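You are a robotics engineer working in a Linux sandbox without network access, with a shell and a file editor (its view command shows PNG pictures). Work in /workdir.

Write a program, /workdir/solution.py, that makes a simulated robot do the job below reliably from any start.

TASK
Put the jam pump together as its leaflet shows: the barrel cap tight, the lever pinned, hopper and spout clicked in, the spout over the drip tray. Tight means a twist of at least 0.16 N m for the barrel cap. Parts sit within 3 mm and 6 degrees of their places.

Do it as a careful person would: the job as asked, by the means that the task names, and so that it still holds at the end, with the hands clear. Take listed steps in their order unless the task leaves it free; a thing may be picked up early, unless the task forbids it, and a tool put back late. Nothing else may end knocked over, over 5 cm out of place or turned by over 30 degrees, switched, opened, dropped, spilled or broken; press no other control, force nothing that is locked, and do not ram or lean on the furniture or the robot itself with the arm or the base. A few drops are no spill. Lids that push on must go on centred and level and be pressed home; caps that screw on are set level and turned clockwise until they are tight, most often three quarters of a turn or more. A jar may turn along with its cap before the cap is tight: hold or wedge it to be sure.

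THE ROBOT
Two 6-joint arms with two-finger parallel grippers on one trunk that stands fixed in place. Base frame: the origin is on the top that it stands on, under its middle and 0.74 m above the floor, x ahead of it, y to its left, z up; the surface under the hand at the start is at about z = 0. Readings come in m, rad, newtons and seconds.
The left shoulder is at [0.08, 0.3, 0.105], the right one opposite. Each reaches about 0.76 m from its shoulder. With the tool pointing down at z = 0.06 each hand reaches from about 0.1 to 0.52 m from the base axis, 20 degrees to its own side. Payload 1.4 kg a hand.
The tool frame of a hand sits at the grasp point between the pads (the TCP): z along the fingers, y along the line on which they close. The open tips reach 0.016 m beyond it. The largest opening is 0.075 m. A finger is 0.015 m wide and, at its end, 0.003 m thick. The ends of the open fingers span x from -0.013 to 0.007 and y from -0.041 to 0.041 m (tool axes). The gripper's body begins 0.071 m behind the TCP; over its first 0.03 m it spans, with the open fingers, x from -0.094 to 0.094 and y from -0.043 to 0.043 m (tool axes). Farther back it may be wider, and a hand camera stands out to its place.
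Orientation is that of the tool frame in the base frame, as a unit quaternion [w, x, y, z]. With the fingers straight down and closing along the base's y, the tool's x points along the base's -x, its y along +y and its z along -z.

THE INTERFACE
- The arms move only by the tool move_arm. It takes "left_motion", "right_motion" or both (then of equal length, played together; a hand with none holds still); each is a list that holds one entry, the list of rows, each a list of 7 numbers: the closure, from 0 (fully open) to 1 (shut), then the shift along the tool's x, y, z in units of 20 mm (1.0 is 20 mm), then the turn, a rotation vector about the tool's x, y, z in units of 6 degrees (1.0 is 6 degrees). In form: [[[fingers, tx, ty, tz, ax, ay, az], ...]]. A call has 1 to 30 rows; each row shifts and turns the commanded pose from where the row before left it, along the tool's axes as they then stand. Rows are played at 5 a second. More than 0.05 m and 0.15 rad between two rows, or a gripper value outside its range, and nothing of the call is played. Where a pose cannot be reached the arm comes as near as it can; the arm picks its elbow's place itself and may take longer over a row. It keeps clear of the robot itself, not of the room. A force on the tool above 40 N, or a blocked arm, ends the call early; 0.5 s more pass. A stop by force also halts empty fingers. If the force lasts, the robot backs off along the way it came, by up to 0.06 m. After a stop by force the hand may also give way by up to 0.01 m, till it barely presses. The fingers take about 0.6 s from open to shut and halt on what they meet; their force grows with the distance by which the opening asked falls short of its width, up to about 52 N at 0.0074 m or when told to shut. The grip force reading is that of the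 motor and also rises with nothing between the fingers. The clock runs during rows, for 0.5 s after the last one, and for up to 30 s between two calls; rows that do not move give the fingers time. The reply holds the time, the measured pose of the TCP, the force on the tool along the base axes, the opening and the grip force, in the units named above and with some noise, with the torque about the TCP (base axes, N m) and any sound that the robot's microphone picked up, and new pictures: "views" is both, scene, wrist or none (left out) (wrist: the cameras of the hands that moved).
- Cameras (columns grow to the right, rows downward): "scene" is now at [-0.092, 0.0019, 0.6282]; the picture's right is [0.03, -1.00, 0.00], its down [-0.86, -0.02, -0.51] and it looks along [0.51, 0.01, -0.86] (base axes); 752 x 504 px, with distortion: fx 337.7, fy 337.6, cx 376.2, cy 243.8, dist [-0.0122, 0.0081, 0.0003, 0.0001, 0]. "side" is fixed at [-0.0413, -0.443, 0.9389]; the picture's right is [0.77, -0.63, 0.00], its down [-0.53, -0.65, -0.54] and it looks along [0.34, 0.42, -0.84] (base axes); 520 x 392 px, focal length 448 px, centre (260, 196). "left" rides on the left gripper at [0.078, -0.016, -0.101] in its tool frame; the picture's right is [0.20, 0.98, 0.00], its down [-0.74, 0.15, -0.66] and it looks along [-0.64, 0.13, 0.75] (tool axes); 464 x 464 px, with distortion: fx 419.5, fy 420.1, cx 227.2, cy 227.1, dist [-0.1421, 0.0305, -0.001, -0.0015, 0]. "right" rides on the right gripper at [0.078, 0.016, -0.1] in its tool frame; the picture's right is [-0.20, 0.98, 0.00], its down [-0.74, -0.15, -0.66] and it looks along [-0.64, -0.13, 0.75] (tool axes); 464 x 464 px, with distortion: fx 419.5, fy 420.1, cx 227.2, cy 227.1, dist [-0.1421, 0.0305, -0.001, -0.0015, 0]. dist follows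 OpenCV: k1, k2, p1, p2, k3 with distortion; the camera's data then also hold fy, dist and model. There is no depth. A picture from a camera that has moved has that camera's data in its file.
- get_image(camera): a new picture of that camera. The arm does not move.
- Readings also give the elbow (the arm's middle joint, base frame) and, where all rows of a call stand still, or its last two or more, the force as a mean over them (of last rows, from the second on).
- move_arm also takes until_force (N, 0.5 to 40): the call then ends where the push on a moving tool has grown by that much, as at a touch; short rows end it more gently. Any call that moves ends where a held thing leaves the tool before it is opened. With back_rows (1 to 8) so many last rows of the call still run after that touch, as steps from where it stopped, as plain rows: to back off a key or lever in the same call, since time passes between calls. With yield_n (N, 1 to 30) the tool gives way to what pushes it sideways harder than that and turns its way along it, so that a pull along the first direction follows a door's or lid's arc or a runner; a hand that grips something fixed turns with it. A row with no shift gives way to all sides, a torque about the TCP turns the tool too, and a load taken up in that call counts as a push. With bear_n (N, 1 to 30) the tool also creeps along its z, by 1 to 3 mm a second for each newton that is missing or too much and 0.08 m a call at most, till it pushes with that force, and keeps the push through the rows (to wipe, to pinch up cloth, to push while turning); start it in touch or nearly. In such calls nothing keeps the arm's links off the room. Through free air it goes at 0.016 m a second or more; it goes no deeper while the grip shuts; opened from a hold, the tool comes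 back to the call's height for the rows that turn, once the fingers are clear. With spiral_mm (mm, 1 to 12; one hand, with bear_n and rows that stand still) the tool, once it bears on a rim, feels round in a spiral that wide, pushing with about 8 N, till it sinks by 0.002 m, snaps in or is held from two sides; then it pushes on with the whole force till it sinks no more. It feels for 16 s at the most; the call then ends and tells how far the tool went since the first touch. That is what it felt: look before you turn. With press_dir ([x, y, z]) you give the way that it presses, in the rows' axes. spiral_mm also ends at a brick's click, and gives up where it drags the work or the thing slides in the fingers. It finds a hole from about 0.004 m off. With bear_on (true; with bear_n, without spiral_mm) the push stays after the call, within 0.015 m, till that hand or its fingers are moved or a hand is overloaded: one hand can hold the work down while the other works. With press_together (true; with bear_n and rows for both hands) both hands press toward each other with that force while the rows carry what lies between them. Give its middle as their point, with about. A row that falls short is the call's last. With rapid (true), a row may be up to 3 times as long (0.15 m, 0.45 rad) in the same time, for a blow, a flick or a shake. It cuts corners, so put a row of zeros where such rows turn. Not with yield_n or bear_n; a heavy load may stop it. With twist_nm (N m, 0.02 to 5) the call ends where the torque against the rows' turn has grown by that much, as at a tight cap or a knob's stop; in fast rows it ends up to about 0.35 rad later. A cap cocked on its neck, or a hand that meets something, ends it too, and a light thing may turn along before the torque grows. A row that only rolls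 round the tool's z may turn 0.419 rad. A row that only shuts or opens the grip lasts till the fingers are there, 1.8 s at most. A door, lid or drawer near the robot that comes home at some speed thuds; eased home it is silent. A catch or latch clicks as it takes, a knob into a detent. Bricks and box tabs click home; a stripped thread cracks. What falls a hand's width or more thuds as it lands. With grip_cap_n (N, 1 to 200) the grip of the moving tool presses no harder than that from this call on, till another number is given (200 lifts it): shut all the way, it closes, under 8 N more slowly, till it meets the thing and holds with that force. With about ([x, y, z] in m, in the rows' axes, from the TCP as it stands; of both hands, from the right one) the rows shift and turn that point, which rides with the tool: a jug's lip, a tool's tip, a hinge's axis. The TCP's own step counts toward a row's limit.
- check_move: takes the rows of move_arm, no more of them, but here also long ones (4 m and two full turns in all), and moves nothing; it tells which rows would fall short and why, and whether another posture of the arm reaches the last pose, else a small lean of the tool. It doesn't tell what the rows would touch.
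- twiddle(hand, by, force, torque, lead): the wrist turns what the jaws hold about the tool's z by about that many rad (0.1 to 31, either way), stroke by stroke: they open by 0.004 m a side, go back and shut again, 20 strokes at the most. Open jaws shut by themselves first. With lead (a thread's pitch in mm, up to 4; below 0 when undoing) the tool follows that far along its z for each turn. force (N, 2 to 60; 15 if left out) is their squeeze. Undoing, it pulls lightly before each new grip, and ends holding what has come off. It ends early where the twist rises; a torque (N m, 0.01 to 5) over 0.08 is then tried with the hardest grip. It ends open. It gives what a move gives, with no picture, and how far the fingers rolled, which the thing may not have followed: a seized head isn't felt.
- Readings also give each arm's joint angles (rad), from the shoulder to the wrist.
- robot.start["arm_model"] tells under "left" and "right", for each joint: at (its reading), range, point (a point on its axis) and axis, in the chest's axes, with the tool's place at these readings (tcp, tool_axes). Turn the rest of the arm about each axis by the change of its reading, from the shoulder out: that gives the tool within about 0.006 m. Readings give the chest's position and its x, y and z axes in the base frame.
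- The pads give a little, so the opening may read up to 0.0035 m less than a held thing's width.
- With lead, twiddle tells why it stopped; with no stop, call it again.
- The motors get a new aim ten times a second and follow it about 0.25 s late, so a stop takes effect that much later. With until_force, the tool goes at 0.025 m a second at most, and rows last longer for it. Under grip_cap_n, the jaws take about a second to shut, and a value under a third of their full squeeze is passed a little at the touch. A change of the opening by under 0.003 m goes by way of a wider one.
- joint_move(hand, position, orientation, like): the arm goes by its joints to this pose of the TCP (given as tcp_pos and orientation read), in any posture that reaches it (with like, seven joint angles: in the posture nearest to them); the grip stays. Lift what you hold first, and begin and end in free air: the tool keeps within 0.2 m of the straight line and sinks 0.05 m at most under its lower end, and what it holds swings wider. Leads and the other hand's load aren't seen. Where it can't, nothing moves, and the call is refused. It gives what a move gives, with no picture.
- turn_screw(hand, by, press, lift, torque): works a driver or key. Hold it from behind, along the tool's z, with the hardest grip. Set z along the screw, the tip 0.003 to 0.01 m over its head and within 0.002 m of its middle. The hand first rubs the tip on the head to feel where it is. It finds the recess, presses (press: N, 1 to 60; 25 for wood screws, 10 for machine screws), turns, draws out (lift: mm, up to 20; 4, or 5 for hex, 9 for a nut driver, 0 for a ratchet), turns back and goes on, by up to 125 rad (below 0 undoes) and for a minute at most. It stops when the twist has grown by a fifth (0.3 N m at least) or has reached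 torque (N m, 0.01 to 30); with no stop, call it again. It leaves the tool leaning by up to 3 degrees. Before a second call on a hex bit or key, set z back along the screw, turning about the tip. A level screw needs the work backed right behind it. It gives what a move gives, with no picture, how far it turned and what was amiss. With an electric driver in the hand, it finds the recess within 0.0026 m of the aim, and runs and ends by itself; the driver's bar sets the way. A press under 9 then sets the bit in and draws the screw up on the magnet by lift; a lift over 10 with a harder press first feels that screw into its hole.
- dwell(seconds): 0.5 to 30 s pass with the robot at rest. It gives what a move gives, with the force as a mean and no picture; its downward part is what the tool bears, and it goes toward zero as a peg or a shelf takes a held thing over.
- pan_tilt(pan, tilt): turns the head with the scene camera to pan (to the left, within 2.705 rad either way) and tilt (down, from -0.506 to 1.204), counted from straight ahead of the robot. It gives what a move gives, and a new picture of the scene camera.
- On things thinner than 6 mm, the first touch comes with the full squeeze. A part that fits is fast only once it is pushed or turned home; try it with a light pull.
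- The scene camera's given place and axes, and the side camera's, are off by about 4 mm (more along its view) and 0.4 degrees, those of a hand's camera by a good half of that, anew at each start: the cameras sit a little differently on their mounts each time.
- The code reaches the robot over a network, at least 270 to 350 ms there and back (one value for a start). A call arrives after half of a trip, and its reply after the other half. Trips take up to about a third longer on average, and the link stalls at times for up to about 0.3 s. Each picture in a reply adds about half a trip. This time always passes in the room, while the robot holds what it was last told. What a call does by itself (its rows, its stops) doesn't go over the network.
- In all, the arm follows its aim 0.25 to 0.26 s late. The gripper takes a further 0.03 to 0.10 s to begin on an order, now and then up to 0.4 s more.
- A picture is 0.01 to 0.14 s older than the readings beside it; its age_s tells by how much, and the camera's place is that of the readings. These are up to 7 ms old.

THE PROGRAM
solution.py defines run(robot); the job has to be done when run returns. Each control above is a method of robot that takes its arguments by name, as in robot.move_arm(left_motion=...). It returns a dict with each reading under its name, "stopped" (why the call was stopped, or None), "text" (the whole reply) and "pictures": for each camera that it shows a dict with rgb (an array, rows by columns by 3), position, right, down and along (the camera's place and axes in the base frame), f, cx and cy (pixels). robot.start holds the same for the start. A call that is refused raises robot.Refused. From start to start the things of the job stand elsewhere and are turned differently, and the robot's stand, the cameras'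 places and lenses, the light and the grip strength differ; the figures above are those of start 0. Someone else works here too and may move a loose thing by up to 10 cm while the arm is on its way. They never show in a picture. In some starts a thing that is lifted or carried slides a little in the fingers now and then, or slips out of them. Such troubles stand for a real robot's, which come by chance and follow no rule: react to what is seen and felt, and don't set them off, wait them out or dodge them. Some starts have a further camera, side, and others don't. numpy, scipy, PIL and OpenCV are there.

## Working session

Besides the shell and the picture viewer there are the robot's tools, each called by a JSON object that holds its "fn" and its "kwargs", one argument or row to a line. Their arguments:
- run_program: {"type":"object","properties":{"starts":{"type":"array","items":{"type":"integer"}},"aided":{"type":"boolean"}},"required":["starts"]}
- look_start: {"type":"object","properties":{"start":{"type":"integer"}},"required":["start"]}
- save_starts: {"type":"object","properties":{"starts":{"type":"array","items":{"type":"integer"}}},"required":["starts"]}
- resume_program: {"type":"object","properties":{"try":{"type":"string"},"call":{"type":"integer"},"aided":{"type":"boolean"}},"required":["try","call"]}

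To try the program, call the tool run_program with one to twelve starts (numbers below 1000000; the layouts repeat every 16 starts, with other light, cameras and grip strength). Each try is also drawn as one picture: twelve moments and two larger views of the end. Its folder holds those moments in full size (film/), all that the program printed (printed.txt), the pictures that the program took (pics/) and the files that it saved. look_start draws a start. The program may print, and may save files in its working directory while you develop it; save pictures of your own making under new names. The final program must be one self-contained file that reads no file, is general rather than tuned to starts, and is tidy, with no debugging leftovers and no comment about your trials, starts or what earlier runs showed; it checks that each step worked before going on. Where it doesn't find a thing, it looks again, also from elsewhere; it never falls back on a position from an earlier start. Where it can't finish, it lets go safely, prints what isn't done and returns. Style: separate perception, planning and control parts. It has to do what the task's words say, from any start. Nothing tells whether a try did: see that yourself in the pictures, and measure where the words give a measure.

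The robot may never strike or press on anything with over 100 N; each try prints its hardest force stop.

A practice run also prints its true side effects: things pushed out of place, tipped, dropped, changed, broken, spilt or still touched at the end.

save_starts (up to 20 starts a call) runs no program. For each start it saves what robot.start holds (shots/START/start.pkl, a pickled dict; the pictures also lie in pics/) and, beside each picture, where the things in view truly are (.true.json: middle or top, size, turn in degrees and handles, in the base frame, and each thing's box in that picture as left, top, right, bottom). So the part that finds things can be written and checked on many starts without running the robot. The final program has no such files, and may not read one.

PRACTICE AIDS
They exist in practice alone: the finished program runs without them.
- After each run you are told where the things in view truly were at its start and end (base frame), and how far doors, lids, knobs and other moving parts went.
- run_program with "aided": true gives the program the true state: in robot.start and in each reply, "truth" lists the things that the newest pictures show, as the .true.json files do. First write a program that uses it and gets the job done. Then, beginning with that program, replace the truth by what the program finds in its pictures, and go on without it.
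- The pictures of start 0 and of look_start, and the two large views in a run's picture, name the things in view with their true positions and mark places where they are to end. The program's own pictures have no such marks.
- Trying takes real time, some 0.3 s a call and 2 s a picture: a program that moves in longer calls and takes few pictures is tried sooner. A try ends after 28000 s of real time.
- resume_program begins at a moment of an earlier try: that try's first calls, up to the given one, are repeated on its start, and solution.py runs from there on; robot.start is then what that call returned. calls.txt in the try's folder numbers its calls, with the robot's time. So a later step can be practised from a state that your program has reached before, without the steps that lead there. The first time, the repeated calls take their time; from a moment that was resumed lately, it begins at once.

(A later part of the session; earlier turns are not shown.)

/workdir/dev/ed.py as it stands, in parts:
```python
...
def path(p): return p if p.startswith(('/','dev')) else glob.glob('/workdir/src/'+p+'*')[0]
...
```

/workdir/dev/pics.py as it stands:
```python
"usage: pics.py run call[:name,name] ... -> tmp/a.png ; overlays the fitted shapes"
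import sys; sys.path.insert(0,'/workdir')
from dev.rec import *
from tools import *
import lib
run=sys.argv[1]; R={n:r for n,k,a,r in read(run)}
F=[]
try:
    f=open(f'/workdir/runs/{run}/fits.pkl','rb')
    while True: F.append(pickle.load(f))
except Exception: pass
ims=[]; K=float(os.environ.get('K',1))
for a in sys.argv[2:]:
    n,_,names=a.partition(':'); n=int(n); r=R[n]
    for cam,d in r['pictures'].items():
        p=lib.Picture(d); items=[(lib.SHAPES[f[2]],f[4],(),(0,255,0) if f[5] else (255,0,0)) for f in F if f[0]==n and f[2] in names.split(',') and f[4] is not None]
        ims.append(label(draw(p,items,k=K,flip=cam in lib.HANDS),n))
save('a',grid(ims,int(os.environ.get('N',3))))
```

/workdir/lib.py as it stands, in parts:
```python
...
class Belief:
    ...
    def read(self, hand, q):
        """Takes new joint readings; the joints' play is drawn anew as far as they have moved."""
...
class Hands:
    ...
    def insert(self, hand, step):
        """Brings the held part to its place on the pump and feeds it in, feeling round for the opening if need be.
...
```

```bash
cd /workdir && f(){ awk -v a=$2 -v b=$3 '$1>=a && $1<=b' runs/022_start$1/log.txt | grep -E "$4" | grep -vE "settle|route" | sed -e 's/  */ /g' | cut -c1-170; }; echo == 103; f 103 640 690 "spout|shut" | grep -v "scan " | head -16; echo == 98; f 98 485 549 "pin|shut|TEXT" | grep -v "scan " | head -24; echo == 96; f 96 460 488 "lever|bear|TEXT" | grep -v "scan " | tail -22
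```

```text
== 103
 640 LOSE spout {'name': 'filling spout', 'centre': [0.395, 0.159, 0.02], 'size': [0.022, 0.073, 0.041], 'yaw': 148.0, 'tilt': 178, 'foot_top_z': [-0.002, 0.041]}
 643 sight spout 1.34 no far err 7 tilt 0/178 yaw 170
 651 sight spout 1.20 YES close err 4 tilt 0/178 yaw 178
 651 fit l spout OK sup 0.60 n 171 sur 0.5 d [-0.3 0.4 1.1] [-0. 0. 0.5] vs truth [-0.6 -2.2 0.5]
 651 MOVE spout 1.45 left ('42/20', array([-2.3, 0.6, 36.4])) False 0.1s
 655 fit l spout OK sup 0.45 n 134 sur 4.0 d [-5.9 4. -3.9] [0.3 0.1 0.9] vs truth [-6.4 -6.3 0.4]
 657 fit l spout BAD sup 0.43 n 143 sur 2.7 d [ 2. 0.2 -3.4] [ 0.2 0. -0.3] vs truth [-6.4 -6.3 0.4]
 657 misses spout False sup 0.43 n 143 sur 2.7
 659 fit l spout BAD sup 0.44 n 170 sur 3.3 d [ 1.6 -1.5 -2.8] [ 0.1 0. -0.2] vs truth [-6.4 -6.3 0.4]
 659 misses spout False sup 0.44 n 170 sur 3.3
 663 shut w 20.1 F 54.8 True
 665 fit l spout BAD sup 0.36 n 134 sur 2.8 d [ 1.7 0.3 -1.5] [ 1.8 -3.3 1.2] vs truth [-7.1 -5.3 0.7]
 669 fit l spout OK sup 0.47 n 138 sur 3.6 d [ 2.9 -0.7 -2.7] [-2.3 -5.5 -0.9] vs truth [-10.6 3.4 -4.4]
 675 fit l spout OK sup 0.48 n 135 sur 4.0 d [ 0.3 -1.3 0.6] [-0.4 -0.7 0. ] vs truth [-9.4 3.1 -2.8]
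 678 fit l spout OK sup 0.44 n 136 sur 1.8 d [-0.1 -0.5 0.4] [-0.1 -0.2 0. ] vs truth [-9.7 3.7 -2.6]
 679 push spout -14/13/1 in hand [ 7.3 -1.1 37.1] [ -20.8 -165.6 0.6] vs truth [-9.6 3.1 -2.6]
== 98
 485 LOSE pin {'name': 'hinge pin', 'centre': [0.409, -0.105, 0.01], 'size': [0.019, 0.022, 0.055], 'yaw': -23.0, 'tilt': 90, 'foot_top_z': [-0.005, 0.024]}
 488 sight pin 1.69 no far err 4 tilt 0/90 yaw -94
 493 sight pin 1.56 YES close err 3 tilt 0/90 yaw -90
 493 fit r pin OK sup 0.80 n 192 sur 0.3 d [ 0. 0.2 -0.5] [ 0. 0. -0.] vs truth [-0.2 -1.6 -0.5]
 493 MOVE pin 0.72 right ('67/35/-9', array([ -0. , -20.1, 19.6])) False 0.2s
 497 fit r pin OK sup 0.72 n 165 sur 0.7 d [ 0.1 1.3 -0.1] [-0.1 0. -0.1] vs truth [ 0.5 -0.4 -0.5]
 499 fit r pin OK sup 0.75 n 153 sur 1.1 d [-0.6 0.8 -0.3] [-0. 0.1 0.1] vs truth [ 0.4 -0.6 -0.5]
 501 shut w 20.2 F 33.8 True
 503 fit r pin OK sup 0.80 n 34 sur 2.9 d [ 0.3 -2.1 -5.3] [-16.6 1.9 -3.1] vs truth [ 1.6 -1.3 -6.8]
 507 fit r pin OK sup 0.77 n 38 sur 2.4 d [-0.1 3. -2.6] [-7.1 3. -1.4] vs truth [ 4.1 4.9 -10. ]
 509 fit r pin OK sup 0.74 n 38 sur 1.7 d [-0.1 0.7 0. ] [-0.1 2.1 -0. ] vs truth [ 3.7 7.4 -9.3]
 515 fit r pin OK sup 0.82 n 38 sur 1.0 d [-0. 1.1 0.1] [0. 0.5 0.3] vs truth [ 4.5 6.9 -8.6]
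 519 push pin 94/59/-18 in hand [ 0.7 0.2 35. ] [ 96.3 -83.6 -45.5] vs truth [ 3.9 6.6 -8.9]
 537 fit r pin OK sup 0.84 n 26 sur 1.6 d [ 0.3 0.4 -0.2] [-0. 0.7 0.1] vs truth [ 4. 8.2 -8.9]
 537 inserted pin short -5.2 [0.146, 0.193]
 540 seating pin False slant 1.00 [-5.2 12.5 1.8] vs truth [ -4.6 146.3 133.1]
 540 fit r pin BAD sup 0.54 n 123 sur 4.3 d [-3.9 -4.3 -8.8] [ 0.7 4. -13. ] vs truth [ -4.6 146.3 133.1]
 543 fit r pin BAD sup 0.47 n 167 sur 4.0 d [-1.4 11.5 1.3] [-2.9 4.3 7.7] vs truth [ -4.6 146.3 133.1]
 543 seating pin False slant 0.22 [-5.2 12.5 1.8] vs truth [ -4.6 146.3 133.1]
 543 fit r pin BAD sup 0.61 n 119 sur 4.5 d [-3.6 12.9 -8.9] [-0.7 4.5 16.7] vs truth [ -4.6 146.3 133.1]
 546 fit r pin BAD sup 0.35 n 181 sur 5.2 d [20.8 -6.9 1.3] [-0.3 10.9 2.2] vs truth [ -4.6 146.3 133.1]
 546 seating pin False slant 0.65 [-5.2 12.5 1.8] vs truth [ -4.6 146.3 133.1]
 546 fit r pin BAD sup 0.37 n 169 sur 5.1 d [22.2 -0.4 -7.6] [-15.7 11.1 -1.8] vs truth [ -4.6 146.3 133.1]
 549 fit r pin BAD sup 0.55 n 165 sur 3.1 d [ -1.2 -16.1 3.1] [-4.2 -4. -1.4] vs truth [ -4.6 146.3 133.1]
== 96
 463 fit r lever OK sup 0.77 n 105 sur 1.0 d [-1.1 0.3 0.4] [ 0.2 -0.1 0.1] vs truth [ 3. -1.3 -0.2]
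 465 push lever 0/40/-2 in hand [-37.9 0.2 54.9] [ 0.7 -140.2 2.2] vs truth [ 1.6 -0.6 -0.5]
 466 bear F0.0 at [ 67.8 -51.5 168.2] off [1.1 0.6 1.8] rot [ 0.3 -0.3 -0. ] Fread [ 0.4 1.3 -0.6] w 12.0 Tz 0.01
 467 bear F0.0 at [ 67.5 -51.7 167.2] off [0.8 0.4 2. ] rot [ 0.2 -0.4 -0.2] Fread [ 0.5 2. -0.3] w 12.0 Tz -0.01
 468 bear F0.0 at [ 66.9 -51.4 165.9] off [0.2 0.7 1.7] rot [ 0.1 -0.1 0. ] Fread [-0.4 0.3 -3.1] w 12.0 Tz 0.00
 469 bear F0.0 at [ 67.7 -51.9 165.7] off [1. 0.2 2.8] rot [ 0.4 -0.1 -0.2] Fread [ 1.8 2. -0.8] w 12.0 Tz 0.02
 470 bear F2.5 at [ 60.3 -52. 152.1] off [ -6.4 0.1 -10.6] rot [-0.7 2.2 0.5] Fread [ 1. 0.9 -1.3] w 12.0 Tz 0.01
 471 bear F2.5 at [ 63.7 -53.6 141. ] off [-3. -1.5 -3. ] rot [-0.4 1.1 0.2] Fread [1.9 0.3 1.7] w 12.0 Tz -0.07
 472 bear F2.5 at [ 65.6 -52.1 140.5] off [-1.1 -0. 2.4] rot [-0.1 0.3 0.1] Fread [ 0.1 -0.3 2.1] w 12.0 Tz 0.03
 473 bear F4.0 at [ 65.9 -52.1 140.9] off [-0.8 0. 3.4] rot [ 0.2 -0.1 0. ] Fread [-0.1 -0.6 1.4] w 12.0 Tz 0.02
 477 fit r lever OK sup 0.79 n 104 sur 0.9 d [ 0. -0.1 0.4] [ 0.1 -0.2 -0.1] vs truth [ 2.1 -0.2 0.5]
 477 inserted lever short 5.2 [0.143, 0.164]
 477 push lever 0/40/-1 in hand [-38.1 0.1 54.7] [ 0.8 -140.5 2.2] vs truth [ 2.1 -0.2 0.5]
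 478 bear F0.0 at [ 79.2 -52.8 145.2] off [-0.7 -1. -0.1] rot [-0.1 -0. -0.2] Fread [-0.8 -0.7 -2.3] w 12.0 Tz -0.03
 479 bear F0.0 at [ 82.5 -53.2 145. ] off [ 0.3 -1.4 -0.3] rot [-0.4 0.1 -0.3] Fread [-3.6 -2.3 -3. ] w 12.0 Tz -0.04
 480 bear F0.0 at [ 82.8 -53.1 145.3] off [-2.8 -1.3 0.1] rot [-0.5 0.5 -0. ] Fread [-2.8 -1.2 -3.2] w 12.0 Tz -0.05
 481 bear F2.5 at [ 82.4 -53.1 144.9] off [-3.4 -1.3 -0.4] rot [-0.4 0.7 -0.1] Fread [-4.9 0.3 -1.3] w 12.0 Tz -0.02
 487 seating lever 0.35 slant 0.61 [1.3 1.1 1.4] vs truth [0.2 0.3 2.3]
 487 INSPECT lever True [1.3 1.1 1.4] TRUE off [-1.2 -0.9 0.1] tilt 180 yaw -179
 487 TROUBLE the lever is not home
 488 MOVE lever 1.50 right ('6/39', array([-63.2, 0. , 19.8])) False 0.0s
```

```bash
cd /workdir && N=4 K=0.8 python dev/pics.py 022_start98 499:pin 503:pin 515:pin 537:pin; grep -h "fit . pin" runs/02[0-2]*/log.txt | awk '{for(i=1;i<=NF;i++) if($i=="n") print $(i+1)}' | sort -n | awk '{a[int($1/20)*20]++} END{for(k in a) print k, a[k]}' | sort -n | tr '\n' ';'; grep -h "MOVE pin" runs/02[0-2]*/log.txt | cut -c12-75 | sed -e 's/  */ /g; s/array//' | tr '\n' ';'
```

```text
0 14;20 47;40 65;60 104;80 29;100 20;120 61;140 72;160 30;180 89;200 2; pin 0.92 right ('88/40', ([ -0. , -21.2, 19.3])) False 0; pin 0.93 right ('94/40', ([ -0. , -21.2, 19.3])) False 0; pin 0.82 right ('-86/-5', ([ 0. , -13.8, 19. ])) False ; pin 0.73 right ('-84/0', ([ 0. , -13. , 18.5])) False 0; pin 0.90 right ('95/40', ([ -0. , -21.2, 19.3])) False 0; pin 0.91 right ('73/40', ([ -0. , -21.2, 19.3])) False 0; pin 0.94 right ('115/40', ([ -0. , -21.2, 19.3])) False ; pin 0.81 right ('-87/-5', ([ 0. , -13.8, 19. ])) False ; pin 0.90 right ('96/40', ([ -0. , -21.2, 19.3])) False 0; pin 0.90 right ('80/40', ([ -0. , -21.2, 19.3])) False 0; pin 1.04 left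 ('-118/35', ([-0. , -5.9, 19.6])) (array([16; pin 0.92 right ('60/40', ([ -0. , -21.2, 19.3])) False 0; pin 1.04 right ('50/0', ([ 0. , -13. , 18.5])) (array([ ; pin 0.91 right ('-1/40', ([ -0. , -21.2, 19.3])) False 0; pin 0.88 right ('98/40', ([ -0. , -21.2, 19.3])) False 0; pin 0.73 right ('-85/0', ([ 0. , -13. , 18.5])) False 0; pin 0.80 right ('62/35', ([ -0. , -20.1, 19.6])) False 0; pin 0.82 right ('-101/-5', ([ 0. , -13.8, 19. ])) False ; pin 0.91 right ('72/40', ([ -0. , -21.2, 19.3])) False 0; pin 0.76 right ('105/30', ([ -0. , -19. , 19.9])) False ; pin 1.04 left ('-119/35', ([-0. , -5.9, 19.6])) (array([16; pin 0.92 right ('58/40', ([ -0. , -21.2, 19.3])) False 0; pin 0.82 right ('-87/-5', ([ 0. , -13.8, 19. ])) False ; pin 0.90 right ('96/40', ([ -0. , -21.2, 19.3])) False 0; pin 0.47 right ('10/30', ([ 3.1, 30.4, 11.3])) False PINCH; pin 0.46 left ('-49/88/3', ([ 0. , -12.2, 19. ])) False ; pin 1.04 left ('-65/64/13', ([ 0. , -12.7, 17.7])) (arra; pin 0.91 right ('0/40', ([ -0. , -21.2, 19.3])) False 0.; pin 0.90 right ('95/40', ([ -0. , -21.2, 19.3])) False 0; pin 0.91 right ('75/40', ([ -0. , -21.2, 19.3])) False 0; pin 0.94 right ('114/40', ([ -0. , -21.2, 19.3])) False ; pin 0.90 right ('96/40', ([ -0. , -21.2, 19.3])) False 0; pin 0.91 right ('81/40', ([ -0. , -21.2, 19.3])) False 0; pin 0.91 right ('88/40', ([ -0. , -21.2, 19.3])) False 0; pin 0.72 right ('67/35/-9', ([ -0. , -20.1, 19.6])) False; pin 0.47 right ('9/30', ([ 1. , 30.4, 6. ])) False PINCH ; pin 0.45 left ('27/-79', ([ -0. , -11.2, 19.5])) False ME; pin 1.04 left ('46/-42/-50', ([ 0.1, -11.4, 17.5])) (arr; pin 0.92 right ('90/40', ([ -0. , -21.2, 19.3])) False 0; pin 0.93 right ('98/40', ([ -0. , -21.2, 19.3])) False 0;
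```

View /workdir/tmp/a.png

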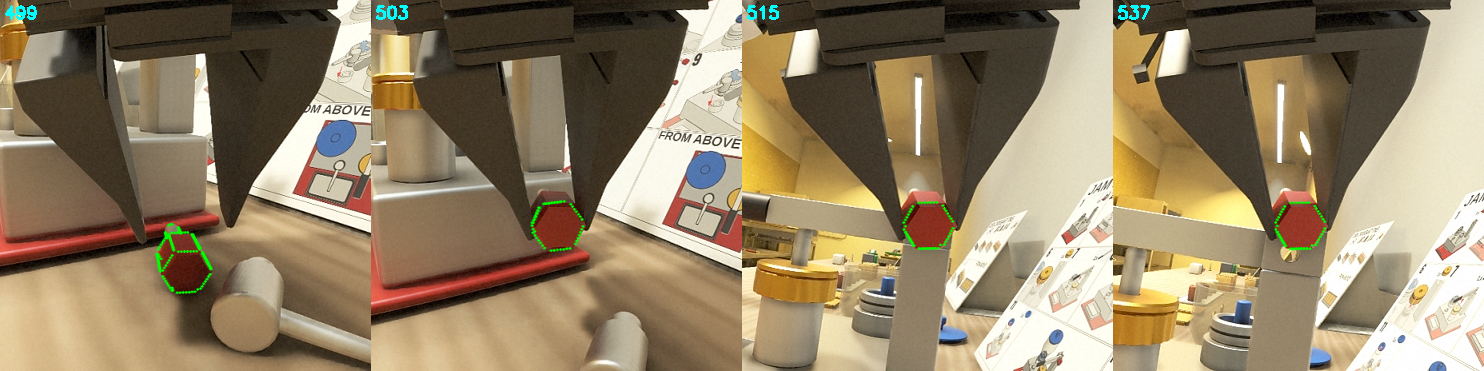

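```bash
cd /workdir && cat dev/mk_held.py dev/t_held.py dev/snap.py dev/snaps.py | cut -c1-260; ls runs/02*/snaps.pkl | wc -l; df -h . | tail -1
```

```text
"held pictures before the first push -> tmp/held.pkl"
from dev.scans import *
import re
class U(pickle.Unpickler):
    def find_class(s,m,n): return getattr(sys.modules['lib'],n) if m in('solution','__main__','sol') or m.startswith('solution') else super().find_class(m,n)
out=[]
for run in [r.split('/')[-1] for r in sorted(glob.glob('runs/019_*')+glob.glob('runs/02[01]_*'))]:
    R={n:r for n,k,a,r in read(run) if 'wrist' in str(a.get('views'))}
    held=cur=last=first=None; FF={(f[0],f[2]):f for f in fits(run)}; b=Belief.__new__(Belief); seen=set()
    for l in open(f'runs/{run}/log.txt'):
        m=re.search(r'STEP (\w+)',l)
        if m: ck=U(open(f'runs/{run}/ck_{m[1]}.pkl','rb')).load(); vars(b).update(ck[1])
        m=re.search(r'MOVE (\w+).*',l)
        if m: cur=m[1] if 'PINCH' not in l and 'MEET' not in l else None; held=last=first=None
        if 'shut w' in l and 'True' in l and not held and last is not None: held=cur
        if 'push ' in l or 'TROUBLE' in l or 'seating' in l: held=last=None
        m=re.search(r'(\d+) +fit (\w) (\w+) (OK |BAD) sup (\S+) n (\d+) sur (\S+) d \[(.*?)\] \[(.*?)\] vs truth \[(.*)\]',l)
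        if m and m[3]==cur and cur!='ball':
            n=int(m[1]); e=np.array(m[10].split(),float)*MM; f=FF[n,cur]; h=f[1].split()[0]; r=R.get(n)
            if r is None: continue
            last=1
            if not held: e0=e; continue
            T=[t for t in r.get('truth') or [] if NAME.get(t['name'])==cur]
            if not T: continue
            b.joints[h]=joints_of(r,h); C=b.where(h+' camera'); Rb=b.where('base')[:3,:3]
            lo,hi=SHAPES[cur].bounds; P=f[4] if m[4]=='OK ' else f[3]; mid=(-.0255,0,.0205) if cur=='spout' else (lo+hi)/2
            if first is None: first=f[3]; k=0
            out.append(dict(run=run,n=n,k=k,name=cur,hand=h,data=r['pictures'][h],mount=b.local(h+' camera'),width=r[h+'_width'],first=first,old=P,C=C,mid=np.array(mid),
                            true=apply(P,mid)-C[:3,:3].T@Rb@e,e0=Rb@e0,tilt=T[0].get('tilt'),things={x:b.where(x) for x in b.things() if x=='base' or b.parents[x]=='base'})); k+=1
pickle.dump(out,open('tmp/held.pkl','wb')); print(len(out))
from dev.scans import *
np.set_printoptions(linewidth=220,suppress=True,precision=1)
H=pickle.load(open('tmp/held.pkl','rb'))
def setup(d,start='first'):
    b=Belief(); h=d['hand']; b.joints={x:PARKED for x in HANDS}; b.put(h+' camera',h,d['mount'],spread(.3,.1)); b.joints[h]=b.arm(h).joints(d['C']@inv(d['mount']))
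    for n,F in d['things'].items():
        if n!=d['name']: b.put(n,None,F,spread(1,1))
    sits=d['mount']@d[start]; b.put(d['name'],h,sits,slide_spread(sits,1,2)+spread(.3,1))
    p=Picture(d['data'],h+' camera'); p.blocked=gripper_mask(p,d['mount'],d['width']); return b,p
def err(d,P): return d['C'][:3,:3]@(apply(P,d['mid'])-d['true'])*1000
if __name__=='__main__':
    out=[]; piv=int(sys.argv[1])
    for d in H:
        b,p=setup(d); T=Tracker(b); n=d['name']
        if d['k']: b.put(n,d['hand'],*carry)
        f=T.follow_held(p,n,piv); carry=b.local(n),b.covariance[b.slots[n],b.slots[n]].copy(); P=b.relative(p.camera,n)[0]
        tl=lambda P: tilt_of(d['C']@P)/DEG
        out.append((d['run'][-2:],d['n'],d['k'],n,err(d,d['first']),err(d,d['old']),err(d,P),bool(f),tl(d['old']),tl(P),d['tilt']))
    pickle.dump(out,open('tmp/held_out%d.pkl'%piv,'wb'))
"replays a run through its own solution.py and dumps the belief before each wrist picture is used (snaps.pkl)"
import sys,os,pickle,importlib.util; sys.path.insert(0,'/workdir')
from dev.rec import read
run=sys.argv[1]; R=read(run)
os.makedirs('/workdir/tmp/rp/'+run,exist_ok=True); os.chdir('/workdir/tmp/rp/'+run)
spec=importlib.util.spec_from_file_location('sol','/workdir/runs/%s/solution.py'%run); S=importlib.util.module_from_spec(spec); sys.modules['sol']=S; spec.loader.exec_module(S)
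out=open('/workdir/runs/%s/snaps.pkl'%run,'wb')
@S.wrapm(S.Arm,'look')
def _(o,s):
    p=o(s); import inspect
    pickle.dump((S.DEV['rec'].n,s.hand,[f.function for f in inspect.stack(0)[2:9] if f.function not in('_','<lambda>')],vars(s.belief)),out); out.flush(); return p
class Fake:
    class Refused(Exception): pass
    def __init__(s): s.start=R[0][3]; s.i=0
    def __getattr__(s,k):
        def f(**a):
            s.i+=1
            if s.i>=min(len(R),int(os.environ.get("UPTO",9999))): raise S.Halt
            n,kk,aa,r=R[s.i]
            if kk!=k or a.keys()!=aa.keys(): print('diverged',s.i); raise S.Halt
            return r
        return f
F=Fake(); S.run(F); print(run,F.i,len(R))
os.system('rm -rf /workdir/tmp/rp/'+run)
"snaps(run) -> (call, hand, stack, belief, picture, truth so far)"
from dev.scans import *
def snaps(run):
    R={n:r for n,k,a,r in read(run)}; f=open(f'/workdir/runs/{run}/snaps.pkl','rb'); T={}; seen=-1
    while True:
        try: n,h,stack,v=pickle.load(f)
        except EOFError: return
        for m in range(seen+1,n+1):
            for t in R.get(m,{}).get('truth') or []: T[NAME.get(t['name'],t['name'])]=t
        seen=n; b=Belief.__new__(Belief); vars(b).update(v)
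        class L:
            def __call__(s,n=n,h=h,b=b):
                p=Picture(R[n]['pictures'][h],h+' camera'); p.blocked=gripper_mask(p,b.local(p.camera),b.openings[h]); return p
        yield n,h,stack,b,L(),dict(T)
def middle(name,F):
    lo,hi=SHAPES[name].bounds; return apply(F,(-.0255,0,.0205) if name=='spout' else (lo+hi)/2)
def runs(pat): return [r.split('/')[-1] for r in sorted(glob.glob('/workdir/runs/'+pat))]
np.set_printoptions(linewidth=200,suppress=True,precision=1)
10
/dev/vda        252G   11G   71G  14% /
```

```bash
cd /workdir && cp dev/cfg.txt dev/cfg_022.txt && (ls runs | grep ^022_ | OMP_NUM_THREADS=1 OPENBLAS_NUM_THREADS=1 xargs -P 2 -n 1 python dev/snap.py > tmp/snap22.log 2>&1 &) ; f(){ awk -v a=$2 -v b=$3 '$1>=a && $1<=b' runs/022_start$1/log.txt | grep -E "$4" | grep -vE "settle|route" | sed -e 's/  */ /g' | cut -c1-170; }; echo == 105; f 105 45 100 "tray|bear|shut" | grep -v "scan " | head -40; echo == 109; f 109 84 256 "tray|shut" | grep -vE "scan |fit" | head -24
```

```text
== 105
 45 sight tray 1.41 YES close err 4 tilt 0/0 yaw 180
 45 fit r tray OK sup 0.78 n 342 sur 0.7 d [ 0. -0.9 -1.4] [ 0. -0. -0.] vs truth [-0.9 -0.5 -0.8]
 45 CHECKPOINT tray cpu 33
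 45 belief tray err 4 tilt 0/0 yaw 179
 45 STEP tray
 46 misses tray False sup 0.79 n 245 sur 0.4
 46 MOVE tray 1.06 left ('43/25', array([25.6, -5.3, 22.5])) False 0.2s
 51 fit l tray OK sup 0.71 n 280 sur 1.2 d [ 0.6 -1.6 0.3] [-0.1 0.3 -0.1] vs truth [-1. 1.3 -0.7]
 53 fit l tray OK sup 0.70 n 322 sur 2.2 d [-0.1 -0.9 0.4] [-0.1 0.1 0.2] vs truth [-0.6 0.8 -0.7]
 57 shut w 2.6 F 19.2 True
 59 fit l tray OK sup 0.70 n 218 sur 1.5 d [1.1 0.1 0.4] [ 0.3 -0.1 -0.2] vs truth [-0.1 1.2 -0.4]
 63 fit l tray OK sup 0.75 n 219 sur 1.2 d [ 0.5 -0.9 0.5] [ 0.1 -0.3 -0. ] vs truth [ 1.1 -1.8 -0.7]
 67 fit l tray OK sup 0.78 n 219 sur 0.7 d [ 0.4 -1.1 0.6] [-0.1 -0.1 0.1] vs truth [ 0.9 -1.4 -0.9]
 67 push tray -90/25 in hand [ 4.6 24.8 24.2] [ 113.9 -113.6 -25.5] vs truth [ 0.5 -1.3 -0.8]
 68 bear F0.0 at [-65.2 14.6 19. ] off [-1.9 1.5 -0.9] rot [0.1 0.3 0.1] Fread [ 0.4 0.7 -0.7] w 2.6 Tz 0.00
 69 bear F0.0 at [-64.3 14. 16. ] off [-1. 0.9 -0.1] rot [0. 0.1 0.1] Fread [ 0.2 -0.4 0.3] w 2.6 Tz -0.02
 70 bear F0.0 at [-63.8 13.8 13.5] off [-0.5 0.7 0.5] rot [-0. 0.1 0.1] Fread [ 0.4 -0.8 1. ] w 2.6 Tz 0.00
 71 bear F0.0 at [-64.2 12.8 11.7] off [-0.9 -0.3 1.1] rot [-0.1 -0. -0.1] Fread [-2.2 0.8 -0.2] w 2.6 Tz -0.10
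 72 bear F0.0 at [-63.1 13.9 10.9] off [0.2 0.8 2.2] rot [-0.1 -0. 0. ] Fread [-0.3 -0.2 1.5] w 2.6 Tz -0.03
 73 bear F0.0 at [-63.5 13.5 11. ] off [-0.2 0.4 3.1] rot [-0.1 -0. -0. ] Fread [ 0.4 -0.1 1.7] w 2.6 Tz 0.02
 74 bear F2.5 at [-63.5 13.1 11. ] off [-0.2 -0. 3.1] rot [-0.1 -0. -0.1] Fread [ 0.7 -0.5 6.1] w 2.6 Tz 0.00
 75 bear F4.0 at [-63.1 13.1 11.4] off [ 0.2 -0. 3.4] rot [-0.2 -0.3 0.1] Fread [0.4 0.2 6.5] w 2.6 Tz -0.03
 77 fit l tray OK sup 0.87 n 173 sur 0.6 d [ 0.1 -0.8 0.4] [-0.1 0.1 0. ] vs truth [ 1. -1.4 -1.5]
 77 inserted tray short 0.2 [0.012, 0.029]
 80 seating tray -0.28 slant 0.64 [1.8 3.3 1. ] vs truth [0.1 1.9 1.1]
 80 INSPECT tray False [1.8 3.3 1. ] TRUE off [-0.9 1.5 0.8] tilt 0 yaw -180
 80 TROUBLE the tray is not home
 81 MOVE tray 1.11 right ('86/36', array([25.6, 7.8, 22.1])) False 0.1s
 86 fit r tray OK sup 0.85 n 265 sur 1.9 d [-1.5 -1.2 -2.5] [-0.9 0.4 -0.1] vs truth [-0.5 1.4 -0.2]
 88 fit r tray OK sup 0.78 n 326 sur 1.3 d [ 0.2 1.1 -1. ] [-0.1 -0.2 0. ] vs truth [ 0.2 0.9 -1.2]
 90 shut w 5.3 F 20.5 False
 91 TROUBLE the tray is not where it was
 91 LOSE tray {'name': 'drip tray', 'centre': [0.313, 0.06, 0.02], 'size': [0.096, 0.052, 0.017], 'yaw': 86.0, 'tilt': 0, 'foot_top_z': [0.011, 0.028]}
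 96 sight tray 1.02 no far err 645 tilt 0/0 yaw -174
 98 sight tray 1.10 no far err 200 tilt 0/0 yaw 6
== 109
 90 misses tray True sup 0.11 n 296 sur 0.8
 90 TROUBLE the tray is not where it was
 90 LOSE tray {'name': 'drip tray', 'centre': [0.113, -0.112, 0.009], 'size': [0.096, 0.052, 0.017], 'yaw': 120.0, 'tilt': 0, 'foot_top_z': [0.0, 0.017]}
 94 sight tray 1.46 no far err 1 tilt 0/0 yaw -179
 95 sight tray 1.44 no far err 2 tilt 0/0 yaw -179
 96 sight tray 1.46 no far err 2 tilt 0/0 yaw -179
 99 sight tray 1.51 YES close err 2 tilt 0/0 yaw -179
 99 MOVE tray 1.07 left ('-149/30', array([ 6.6, 47.6, 22.4])) False 0.2s
 109 shut w 2.5 F 23.7 True
 123 push tray -2/29 in hand [ 5.2 47.4 23.9] [173.3 -2. -44.7] vs truth [ 1. 0.6 -1.2]
 137 push tray -1/29 in hand [ 4.4 47. 24.2] [173.6 -1.3 -45.2] vs truth [ 3.1 -0.5 -1.2]
 149 push tray -1/29 in hand [ 4.2 47. 24.3] [173.6 -1.2 -45.2] vs truth [ 3.2 0. -1.2]
 162 push tray -1/29 in hand [ 4.1 47.1 24.3] [173.5 -1.1 -45.2] vs truth [ 3. 0.6 -1.6]
 170 push tray -1/30 in hand [ 4.3 47.2 24.1] [173.4 -0.9 -45.7] vs truth [ 3.5 0. -1.1]
 181 push tray -1/30 in hand [ 4.2 47.2 24.2] [173.4 -1. -45.6] vs truth [ 3. 0. -1.4]
 195 push tray -1/30 in hand [ 4.4 47.2 24.1] [173.4 -0.9 -46. ] vs truth [ 3. -0.2 -1.3]
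 209 push tray -1/30 in hand [ 4.4 47.3 24.1] [173.5 -0.8 -46.1] vs truth [ 2.6 0.2 -0.5]
 218 push tray -1/30 in hand [ 4.4 47.1 24.3] [173.5 -1. -46.1] vs truth [ 3.2 0.9 -0.9]
 229 push tray -1/30 in hand [ 4.3 47.1 24.5] [173.6 -1.1 -45.9] vs truth [ 3.5 1. -1.8]
 239 push tray -1/30 in hand [ 4.3 47.1 24.6] [173.7 -1.2 -45.8] vs truth [ 3.2 0.6 -1.8]
 248 inserted tray short -1.0 [0.011, 0.029]
 256 seating tray 0.10 slant 0.56 [-0.9 1.3 1.3] vs truth [ 1.1 -1.3 -1.6]
 256 INSPECT tray True [-0.9 1.3 1.3] TRUE off [0.1 1.5 0.8] tilt 0 yaw 0
```

```bash
cd /workdir && f(){ awk -v a=$2 -v b=$3 '$1>=a && $1<=b' runs/022_start$1/log.txt | grep -E "$4" | grep -vE "route" | sed -e 's/  */ /g' | cut -c1-150; }; f 109 109 150 "tray|bear|base" | head -40; f 109 239 250 "tray|bear" ; python - <<'E'
import sys; sys.path.insert(0,'/workdir')
from dev.rec import *
for n,k,a,r in read('022_start109'):
    if n in(122,130,131,136,144,147,160,169,247,248):
        print(n,[(t['centre'],t['yaw'],t.get('tilt'),t['foot_top_z']) for t in r.get('truth') or [] if t['name']=='drip tray'])
E
```

```text
 111 fit l tray OK sup 0.65 n 196 sur 1.8 d [-2.3 -0. -1.2] [-0.6 0.6 0.8] vs truth [-1.5 -2.8 0.4]
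 117 fit l tray OK sup 0.84 n 198 sur 2.1 d [-3.4 -2.1 -2.4] [0. 0.3 0.6] vs truth [ 2.4 1.6 -1. ]
 117 fit l base OK sup 0.74 n 491 sur 1.8 d [1. 0.6 0.1] [-0.2 0. 0.2] vs truth [ 0.3 -1.7 -0. ]
 122 fit l tray OK sup 0.86 n 198 sur 1.2 d [-3.7 -2. -2.4] [ 0. -0. 0.2] vs truth [ 1.7 0.4 -1.7]
 122 fit l base OK sup 0.76 n 426 sur 1.9 d [ 0.8 -0.4 0. ] [-0.3 0. 0. ] vs truth [ 0.3 -1.7 -0. ]
 123 push tray -2/29 in hand [ 5.2 47.4 23.9] [173.3 -2. -44.7] vs truth [ 1. 0.6 -1.2]
 124 bear F0.0 at [-63.8 15.4 17.9] off [-0.5 2.3 -1.6] rot [ 0.6 0.2 -0.2] Fread [ 0.9 -1.4 0.6] w 2.5 Tz -0.02
 125 bear F0.0 at [-64.6 14.8 14.9] off [-1.3 1.7 -0. ] rot [ 0.5 0.3 -0.2] Fread [1.1 0.2 2.4] w 2.5 Tz 0.01
 126 bear F0.0 at [-62.8 14.3 14.6] off [0.5 1.2 2.7] rot [ 0.4 -0.1 -0.2] Fread [-0.3 0.9 2.4] w 2.5 Tz -0.02
 127 bear F2.5 at [-63.1 13.4 14.4] off [0.2 0.3 2.8] rot [ 0. -0.1 -0.1] Fread [0.5 2.1 4.8] w 2.5 Tz -0.04
 130 fit l tray OK sup 0.86 n 197 sur 3.1 d [-2.6 -0.5 -0.7] [-0. -0.2 -0.3] vs truth [ 2. 0.4 -1.5]
 132 fit l tray OK sup 0.88 n 198 sur 1.5 d [-2.1 -0.6 -1. ] [ 0.1 -0.1 -0.2] vs truth [ 2.7 -0.6 -1.4]
 132 fit l base OK sup 0.75 n 413 sur 1.6 d [-0.1 -0.8 0.1] [-0.2 0.1 -0. ] vs truth [ 0.3 -1.7 -0. ]
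 135 fit l tray OK sup 0.89 n 198 sur 0.9 d [-1.6 -0.5 -0.9] [ 0.1 -0. -0.1] vs truth [ 2.8 1.1 -1.3]
 135 fit l base OK sup 0.75 n 402 sur 1.9 d [ 0.7 0.6 -0.1] [-0.1 0.1 0.2] vs truth [ 0.3 -1.7 -0. ]
 137 push tray -1/29 in hand [ 4.4 47. 24.2] [173.6 -1.3 -45.2] vs truth [ 3.1 -0.5 -1.2]
 138 bear F0.0 at [-63.3 14.4 16.7] off [-0. 1.3 0.2] rot [ 0.2 -0.1 -0. ] Fread [ 0.5 -0.1 0.4] w 2.5 Tz -0.05
 139 bear F0.0 at [-62.7 14.1 15. ] off [0.6 1. 1.2] rot [ 0.1 0. -0. ] Fread [-0.1 -0.5 0.5] w 2.5 Tz 0.00
 140 bear F0.0 at [-62.7 14. 14.6] off [0.6 0.9 2.6] rot [ 0.1 0. -0. ] Fread [-0.2 1.3 1.6] w 2.5 Tz -0.02
 141 bear F2.5 at [-62.9 13.3 14.9] off [0.4 0.2 3.3] rot [ 0. -0. -0.2] Fread [-0.4 -0.4 6.5] w 2.5 Tz -0.05
 144 fit l tray OK sup 0.89 n 198 sur 0.7 d [-1.6 -0.7 -0.7] [-0.1 -0. -0.1] vs truth [ 3.3 0.4 -1.5]
 146 fit l tray OK sup 0.88 n 198 sur 0.4 d [-1.4 -0.7 -0.9] [ 0. -0. -0.] vs truth [ 2.8 0.4 -1.5]
 146 fit l base OK sup 0.75 n 432 sur 1.0 d [ 0.3 -0.4 0. ] [-0.1 0.1 -0. ] vs truth [ 0.3 -1.7 -0. ]
 149 push tray -1/29 in hand [ 4.2 47. 24.3] [173.6 -1.2 -45.2] vs truth [ 3.2 0. -1.2]
 150 bear F0.0 at [-64. 11.6 18.6] off [-0.7 0.5 0.1] rot [ 0.2 0. -0. ] Fread [ 1.7 -0.8 0.3] w 2.5 Tz -0.05
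 239 push tray -1/30 in hand [ 4.3 47.1 24.6] [173.7 -1.2 -45.8] vs truth [ 3.2 0.6 -1.8]
 240 bear F0.0 at [-60.4 14.2 15.1] off [-0.9 1.1 -1.8] rot [0.1 0.1 0.2] Fread [-0.5 -0.3 -0.1] w 2.5 Tz -0.01
 241 bear F0.0 at [-59.5 14. 11. ] off [-0. 0.9 -1.1] rot [ 0.5 0.1 -0.1] Fread [-0. -0. 0.5] w 2.5 Tz 0.00
 242 bear F0.0 at [-60.2 14.4 9.7] off [-0.7 1.3 1.7] rot [ 0.1 -0. 0.1] Fread [-0.1 -0. 1.8] w 2.5 Tz -0.05
 243 bear F0.0 at [-58.9 14.9 9.8] off [0.6 1.8 3. ] rot [ 0.2 -0.3 0. ] Fread [-2.8 -0.2 6.1] w 2.5 Tz 0.09
 244 bear F2.5 at [-59.6 13.8 10. ] off [-0.1 0.7 3.3] rot [ 0.3 -0.6 -0. ] Fread [1.5 1.4 4.8] w 2.5 Tz -0.03
 245 bear F4.0 at [-59.2 14.1 10.1] off [0.3 1. 3.1] rot [ 0.2 -0.5 0.1] Fread [-2.3 1.6 6.3] w 2.5 Tz 0.00
 248 fit l tray OK sup 0.87 n 148 sur 0.5 d [0.4 0.1 0. ] [ 0. -0.1 0. ] vs truth [ 3.8 -0.1 -1.6]
 248 inserted tray short -1.0 [0.011, 0.029]
122 [([0.186, 0.178, 0.033], -95.0, 1, [0.023, 0.042])]
130 [([0.187, 0.18, 0.025], -95.0, 2, [0.015, 0.034])]
131 [([0.186, 0.182, 0.029], -95.0, 2, [0.019, 0.038])]
136 [([0.185, 0.18, 0.03], -95.0, 2, [0.021, 0.04])]
144 [([0.186, 0.181, 0.026], -95.0, 2, [0.016, 0.035])]
147 [([0.185, 0.177, 0.032], -95.0, 2, [0.022, 0.041])]
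160 [([0.185, 0.178, 0.031], -95.0, 2, [0.021, 0.041])]
169 [([0.183, 0.183, 0.028], -95.0, 2, [0.019, 0.038])]
247 [([0.188, 0.18, 0.02], -94.0, 1, [0.011, 0.029])]
248 [([0.188, 0.18, 0.02], -94.0, 1, [0.011, 0.029])]
```

```bash
cd /workdir && for d in runs/02[0-2]_*; do echo -n "${d#runs/} n=$(grep -c 'push tray' $d/log.txt) "; grep "push tray" $d/log.txt | tail -n +1 | awk 'NR<=2' | sed -e 's/.*push tray //; s/in hand.*vs truth//; s/  */ /g' | tr '\n' ' '; grep "INSPECT tray" $d/log.txt | tail -1 | sed -e 's/.*INSPECT tray//; s/  */ /g'; done; cat tmp/snap22.log
```

```text
020_start66 n=1 -90/30 [-0.4 -0.6 -1.2]  True [0.1 1. 0.8] TRUE off [ 1.3 -0.1 0.8] tilt 0 yaw 0
020_start67 n=1 0/9 [ 2. -0.8 -2.3]  True [-0. 0.3 1. ] TRUE off [-1.1 0.3 0.8] tilt 0 yaw -180
020_start70 n=1 -90/18 [-0.7 0.5 -1.5]  True [-0.2 1.3 0.7] TRUE off [0.8 1. 0.8] tilt 0 yaw 0
020_start72 n=1 -90/-10 [-0.1 -1.9 -2.5]  True [-1.3 1.3 1. ] TRUE off [-0.2 1.1 0.8] tilt 0 yaw 180
020_start74 n=1 -90/25 [ 0.1 1. -1.1]  True [0.1 0.9 0.6] TRUE off [1.1 0.3 0.8] tilt 0 yaw 0
020_start76 n=4 90/30 [ 0.5 -0.1 3.9] 90/30 [-0.4 0. 4.7]  True [0.1 0.3 1. ] TRUE off [0.8 1.1 0.8] tilt 0 yaw -1
020_start77 n=2 -56/15 [-1.1 -2. -1.6] 91/35 [-0.4 -0.1 -0.4]  True [-0. 0.8 0.6] TRUE off [1.2 0.6 0.8] tilt 0 yaw -180
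020_start79 n=2 1/29 [ 4.1 -0.3 -2.1] 1/29 [ 5.1 0.6 -2.3]  True [-0.4 0.8 0.6] TRUE off [0.1 0.3 0.8] tilt 0 yaw -1
021_start80 n=1 -90/25 [ 0.3 -2.1 -0. ]  True [-0.1 0.9 0.5] TRUE off [1.2 0.4 0.8] tilt 0 yaw 180
021_start81 n=1 -90/30 [ 0.8 0.2 -0.4]  True [-0.1 0.6 2.2] TRUE off [ 1.3 -0.5 0.8] tilt 0 yaw -180
021_start84 n=1 0/28 [ 3. 0.6 -1.8]  True [2.4 0.5 2.1] TRUE off [-2.7 -0.1 3.8] tilt 7 yaw 1
021_start85 n=9 1/52 [-8.3 -1.9 -6. ] 0/54 [-7.9 -2. -5.5]  True [0.5 1.1 0.8] TRUE off [0.4 0.2 0.8] tilt 0 yaw 0
021_start87 n=1 90/40 [ 1.7 1.3 -1.2]  True [0.2 1.2 1.2] TRUE off [ 1.3 -0.1 0.8] tilt 0 yaw -180
021_start88 n=1 -88/-19/2 [ 0.3 0.4 -6. ]  True [-1.1 1.1 0.7] TRUE off [0.8 1.1 0.8] tilt 0 yaw 180
021_start89 n=1 -90/25 [-0.6 -0.4 -0.9]  True [0.2 0.7 0.9] TRUE off [1.2 0.6 0.8] tilt 0 yaw -180
021_start91 n=1 90/2/-1 [-0.1 -0. 0.4]  True [-0.2 0.3 0.7] TRUE off [0.1 0.3 0.8] tilt 0 yaw 0
021_start92 n=1 90/31 [-0.9 -0.4 -0.3]  True [-0. 1. 0.5] TRUE off [1.7 0.1 0.8] tilt 0 yaw 0
021_start94 n=1 89/30 [-0.2 0.4 -1.3]  True [-0.1 0.7 0.6] TRUE off [-0.5 0.8 0.8] tilt 0 yaw 0
022_start100 n=2 -1/29 [-1.4 0.7 0.3] -1/28 [ 0.5 0.1 -0.4]  True [-0.8 0.8 0.9] TRUE off [-0.7 -0.1 0.8] tilt 0 yaw 0
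022_start101 n=0  False [-6.5 7.3 2.8] TRUE off [-55.8 -47.2 -2.2] tilt 20 yaw 0
022_start102 n=2 -89/19 [-0.4 -0.1 -0.8] -89/19 [-1. -0.3 -0.3]  True [0.1 0.4 0.9] TRUE off [ 1.6 -0.2 0.8] tilt 0 yaw 0
022_start103 n=1 90/41 [-1.2 1.2 -0.8]  True [1.4 1. 0.6] TRUE off [1.3 0.9 0.8] tilt 0 yaw -180
022_start105 n=1 -90/25 [ 0.5 -1.3 -0.8]  True [1.1 2.1 1.4] TRUE off [1.1 1.6 0.8] tilt 0 yaw -180
022_start106 n=1 -90/30 [ 0.4 0.8 -1.2]  True [0.1 0.9 0.6] TRUE off [1.1 0.3 0.8] tilt 0 yaw 0
022_start108 n=1 90/30 [-0. 0.8 -0.5]  True [-0.1 1.6 0.4] TRUE off [1.7 0.1 0.8] tilt 0 yaw 0
022_start109 n=12 34/-10 [-1.4 -1.5 -0.6] -2/29 [ 1. 0.6 -1.2]  True [-0.9 1.3 1.3] TRUE off [0.1 1.5 0.8] tilt 0 yaw 0
022_start96 n=1 90/31 [ 0.6 -0.6 -0.5]  True [-0.3 1. 0.4] TRUE off [1.2 0.4 0.8] tilt 0 yaw 0
022_start97 n=1 90/31 [-0.1 1.2 -0.2]  True [-0.2 1. 0.4] TRUE off [ 1.3 -0.5 0.8] tilt 0 yaw -180
022_start98 n=1 -90/30 [-0.2 -0.9 -1.1]  True [-0. 1.1 2. ] TRUE off [1.3 0.9 0.8] tilt 0 yaw 0
022_start99 n=1 0/8 [ 0.6 -2.2 -0.8]  True [-0.2 0.7 0.5] TRUE off [-1.1 0.3 0.8] tilt 0 yaw -180
```

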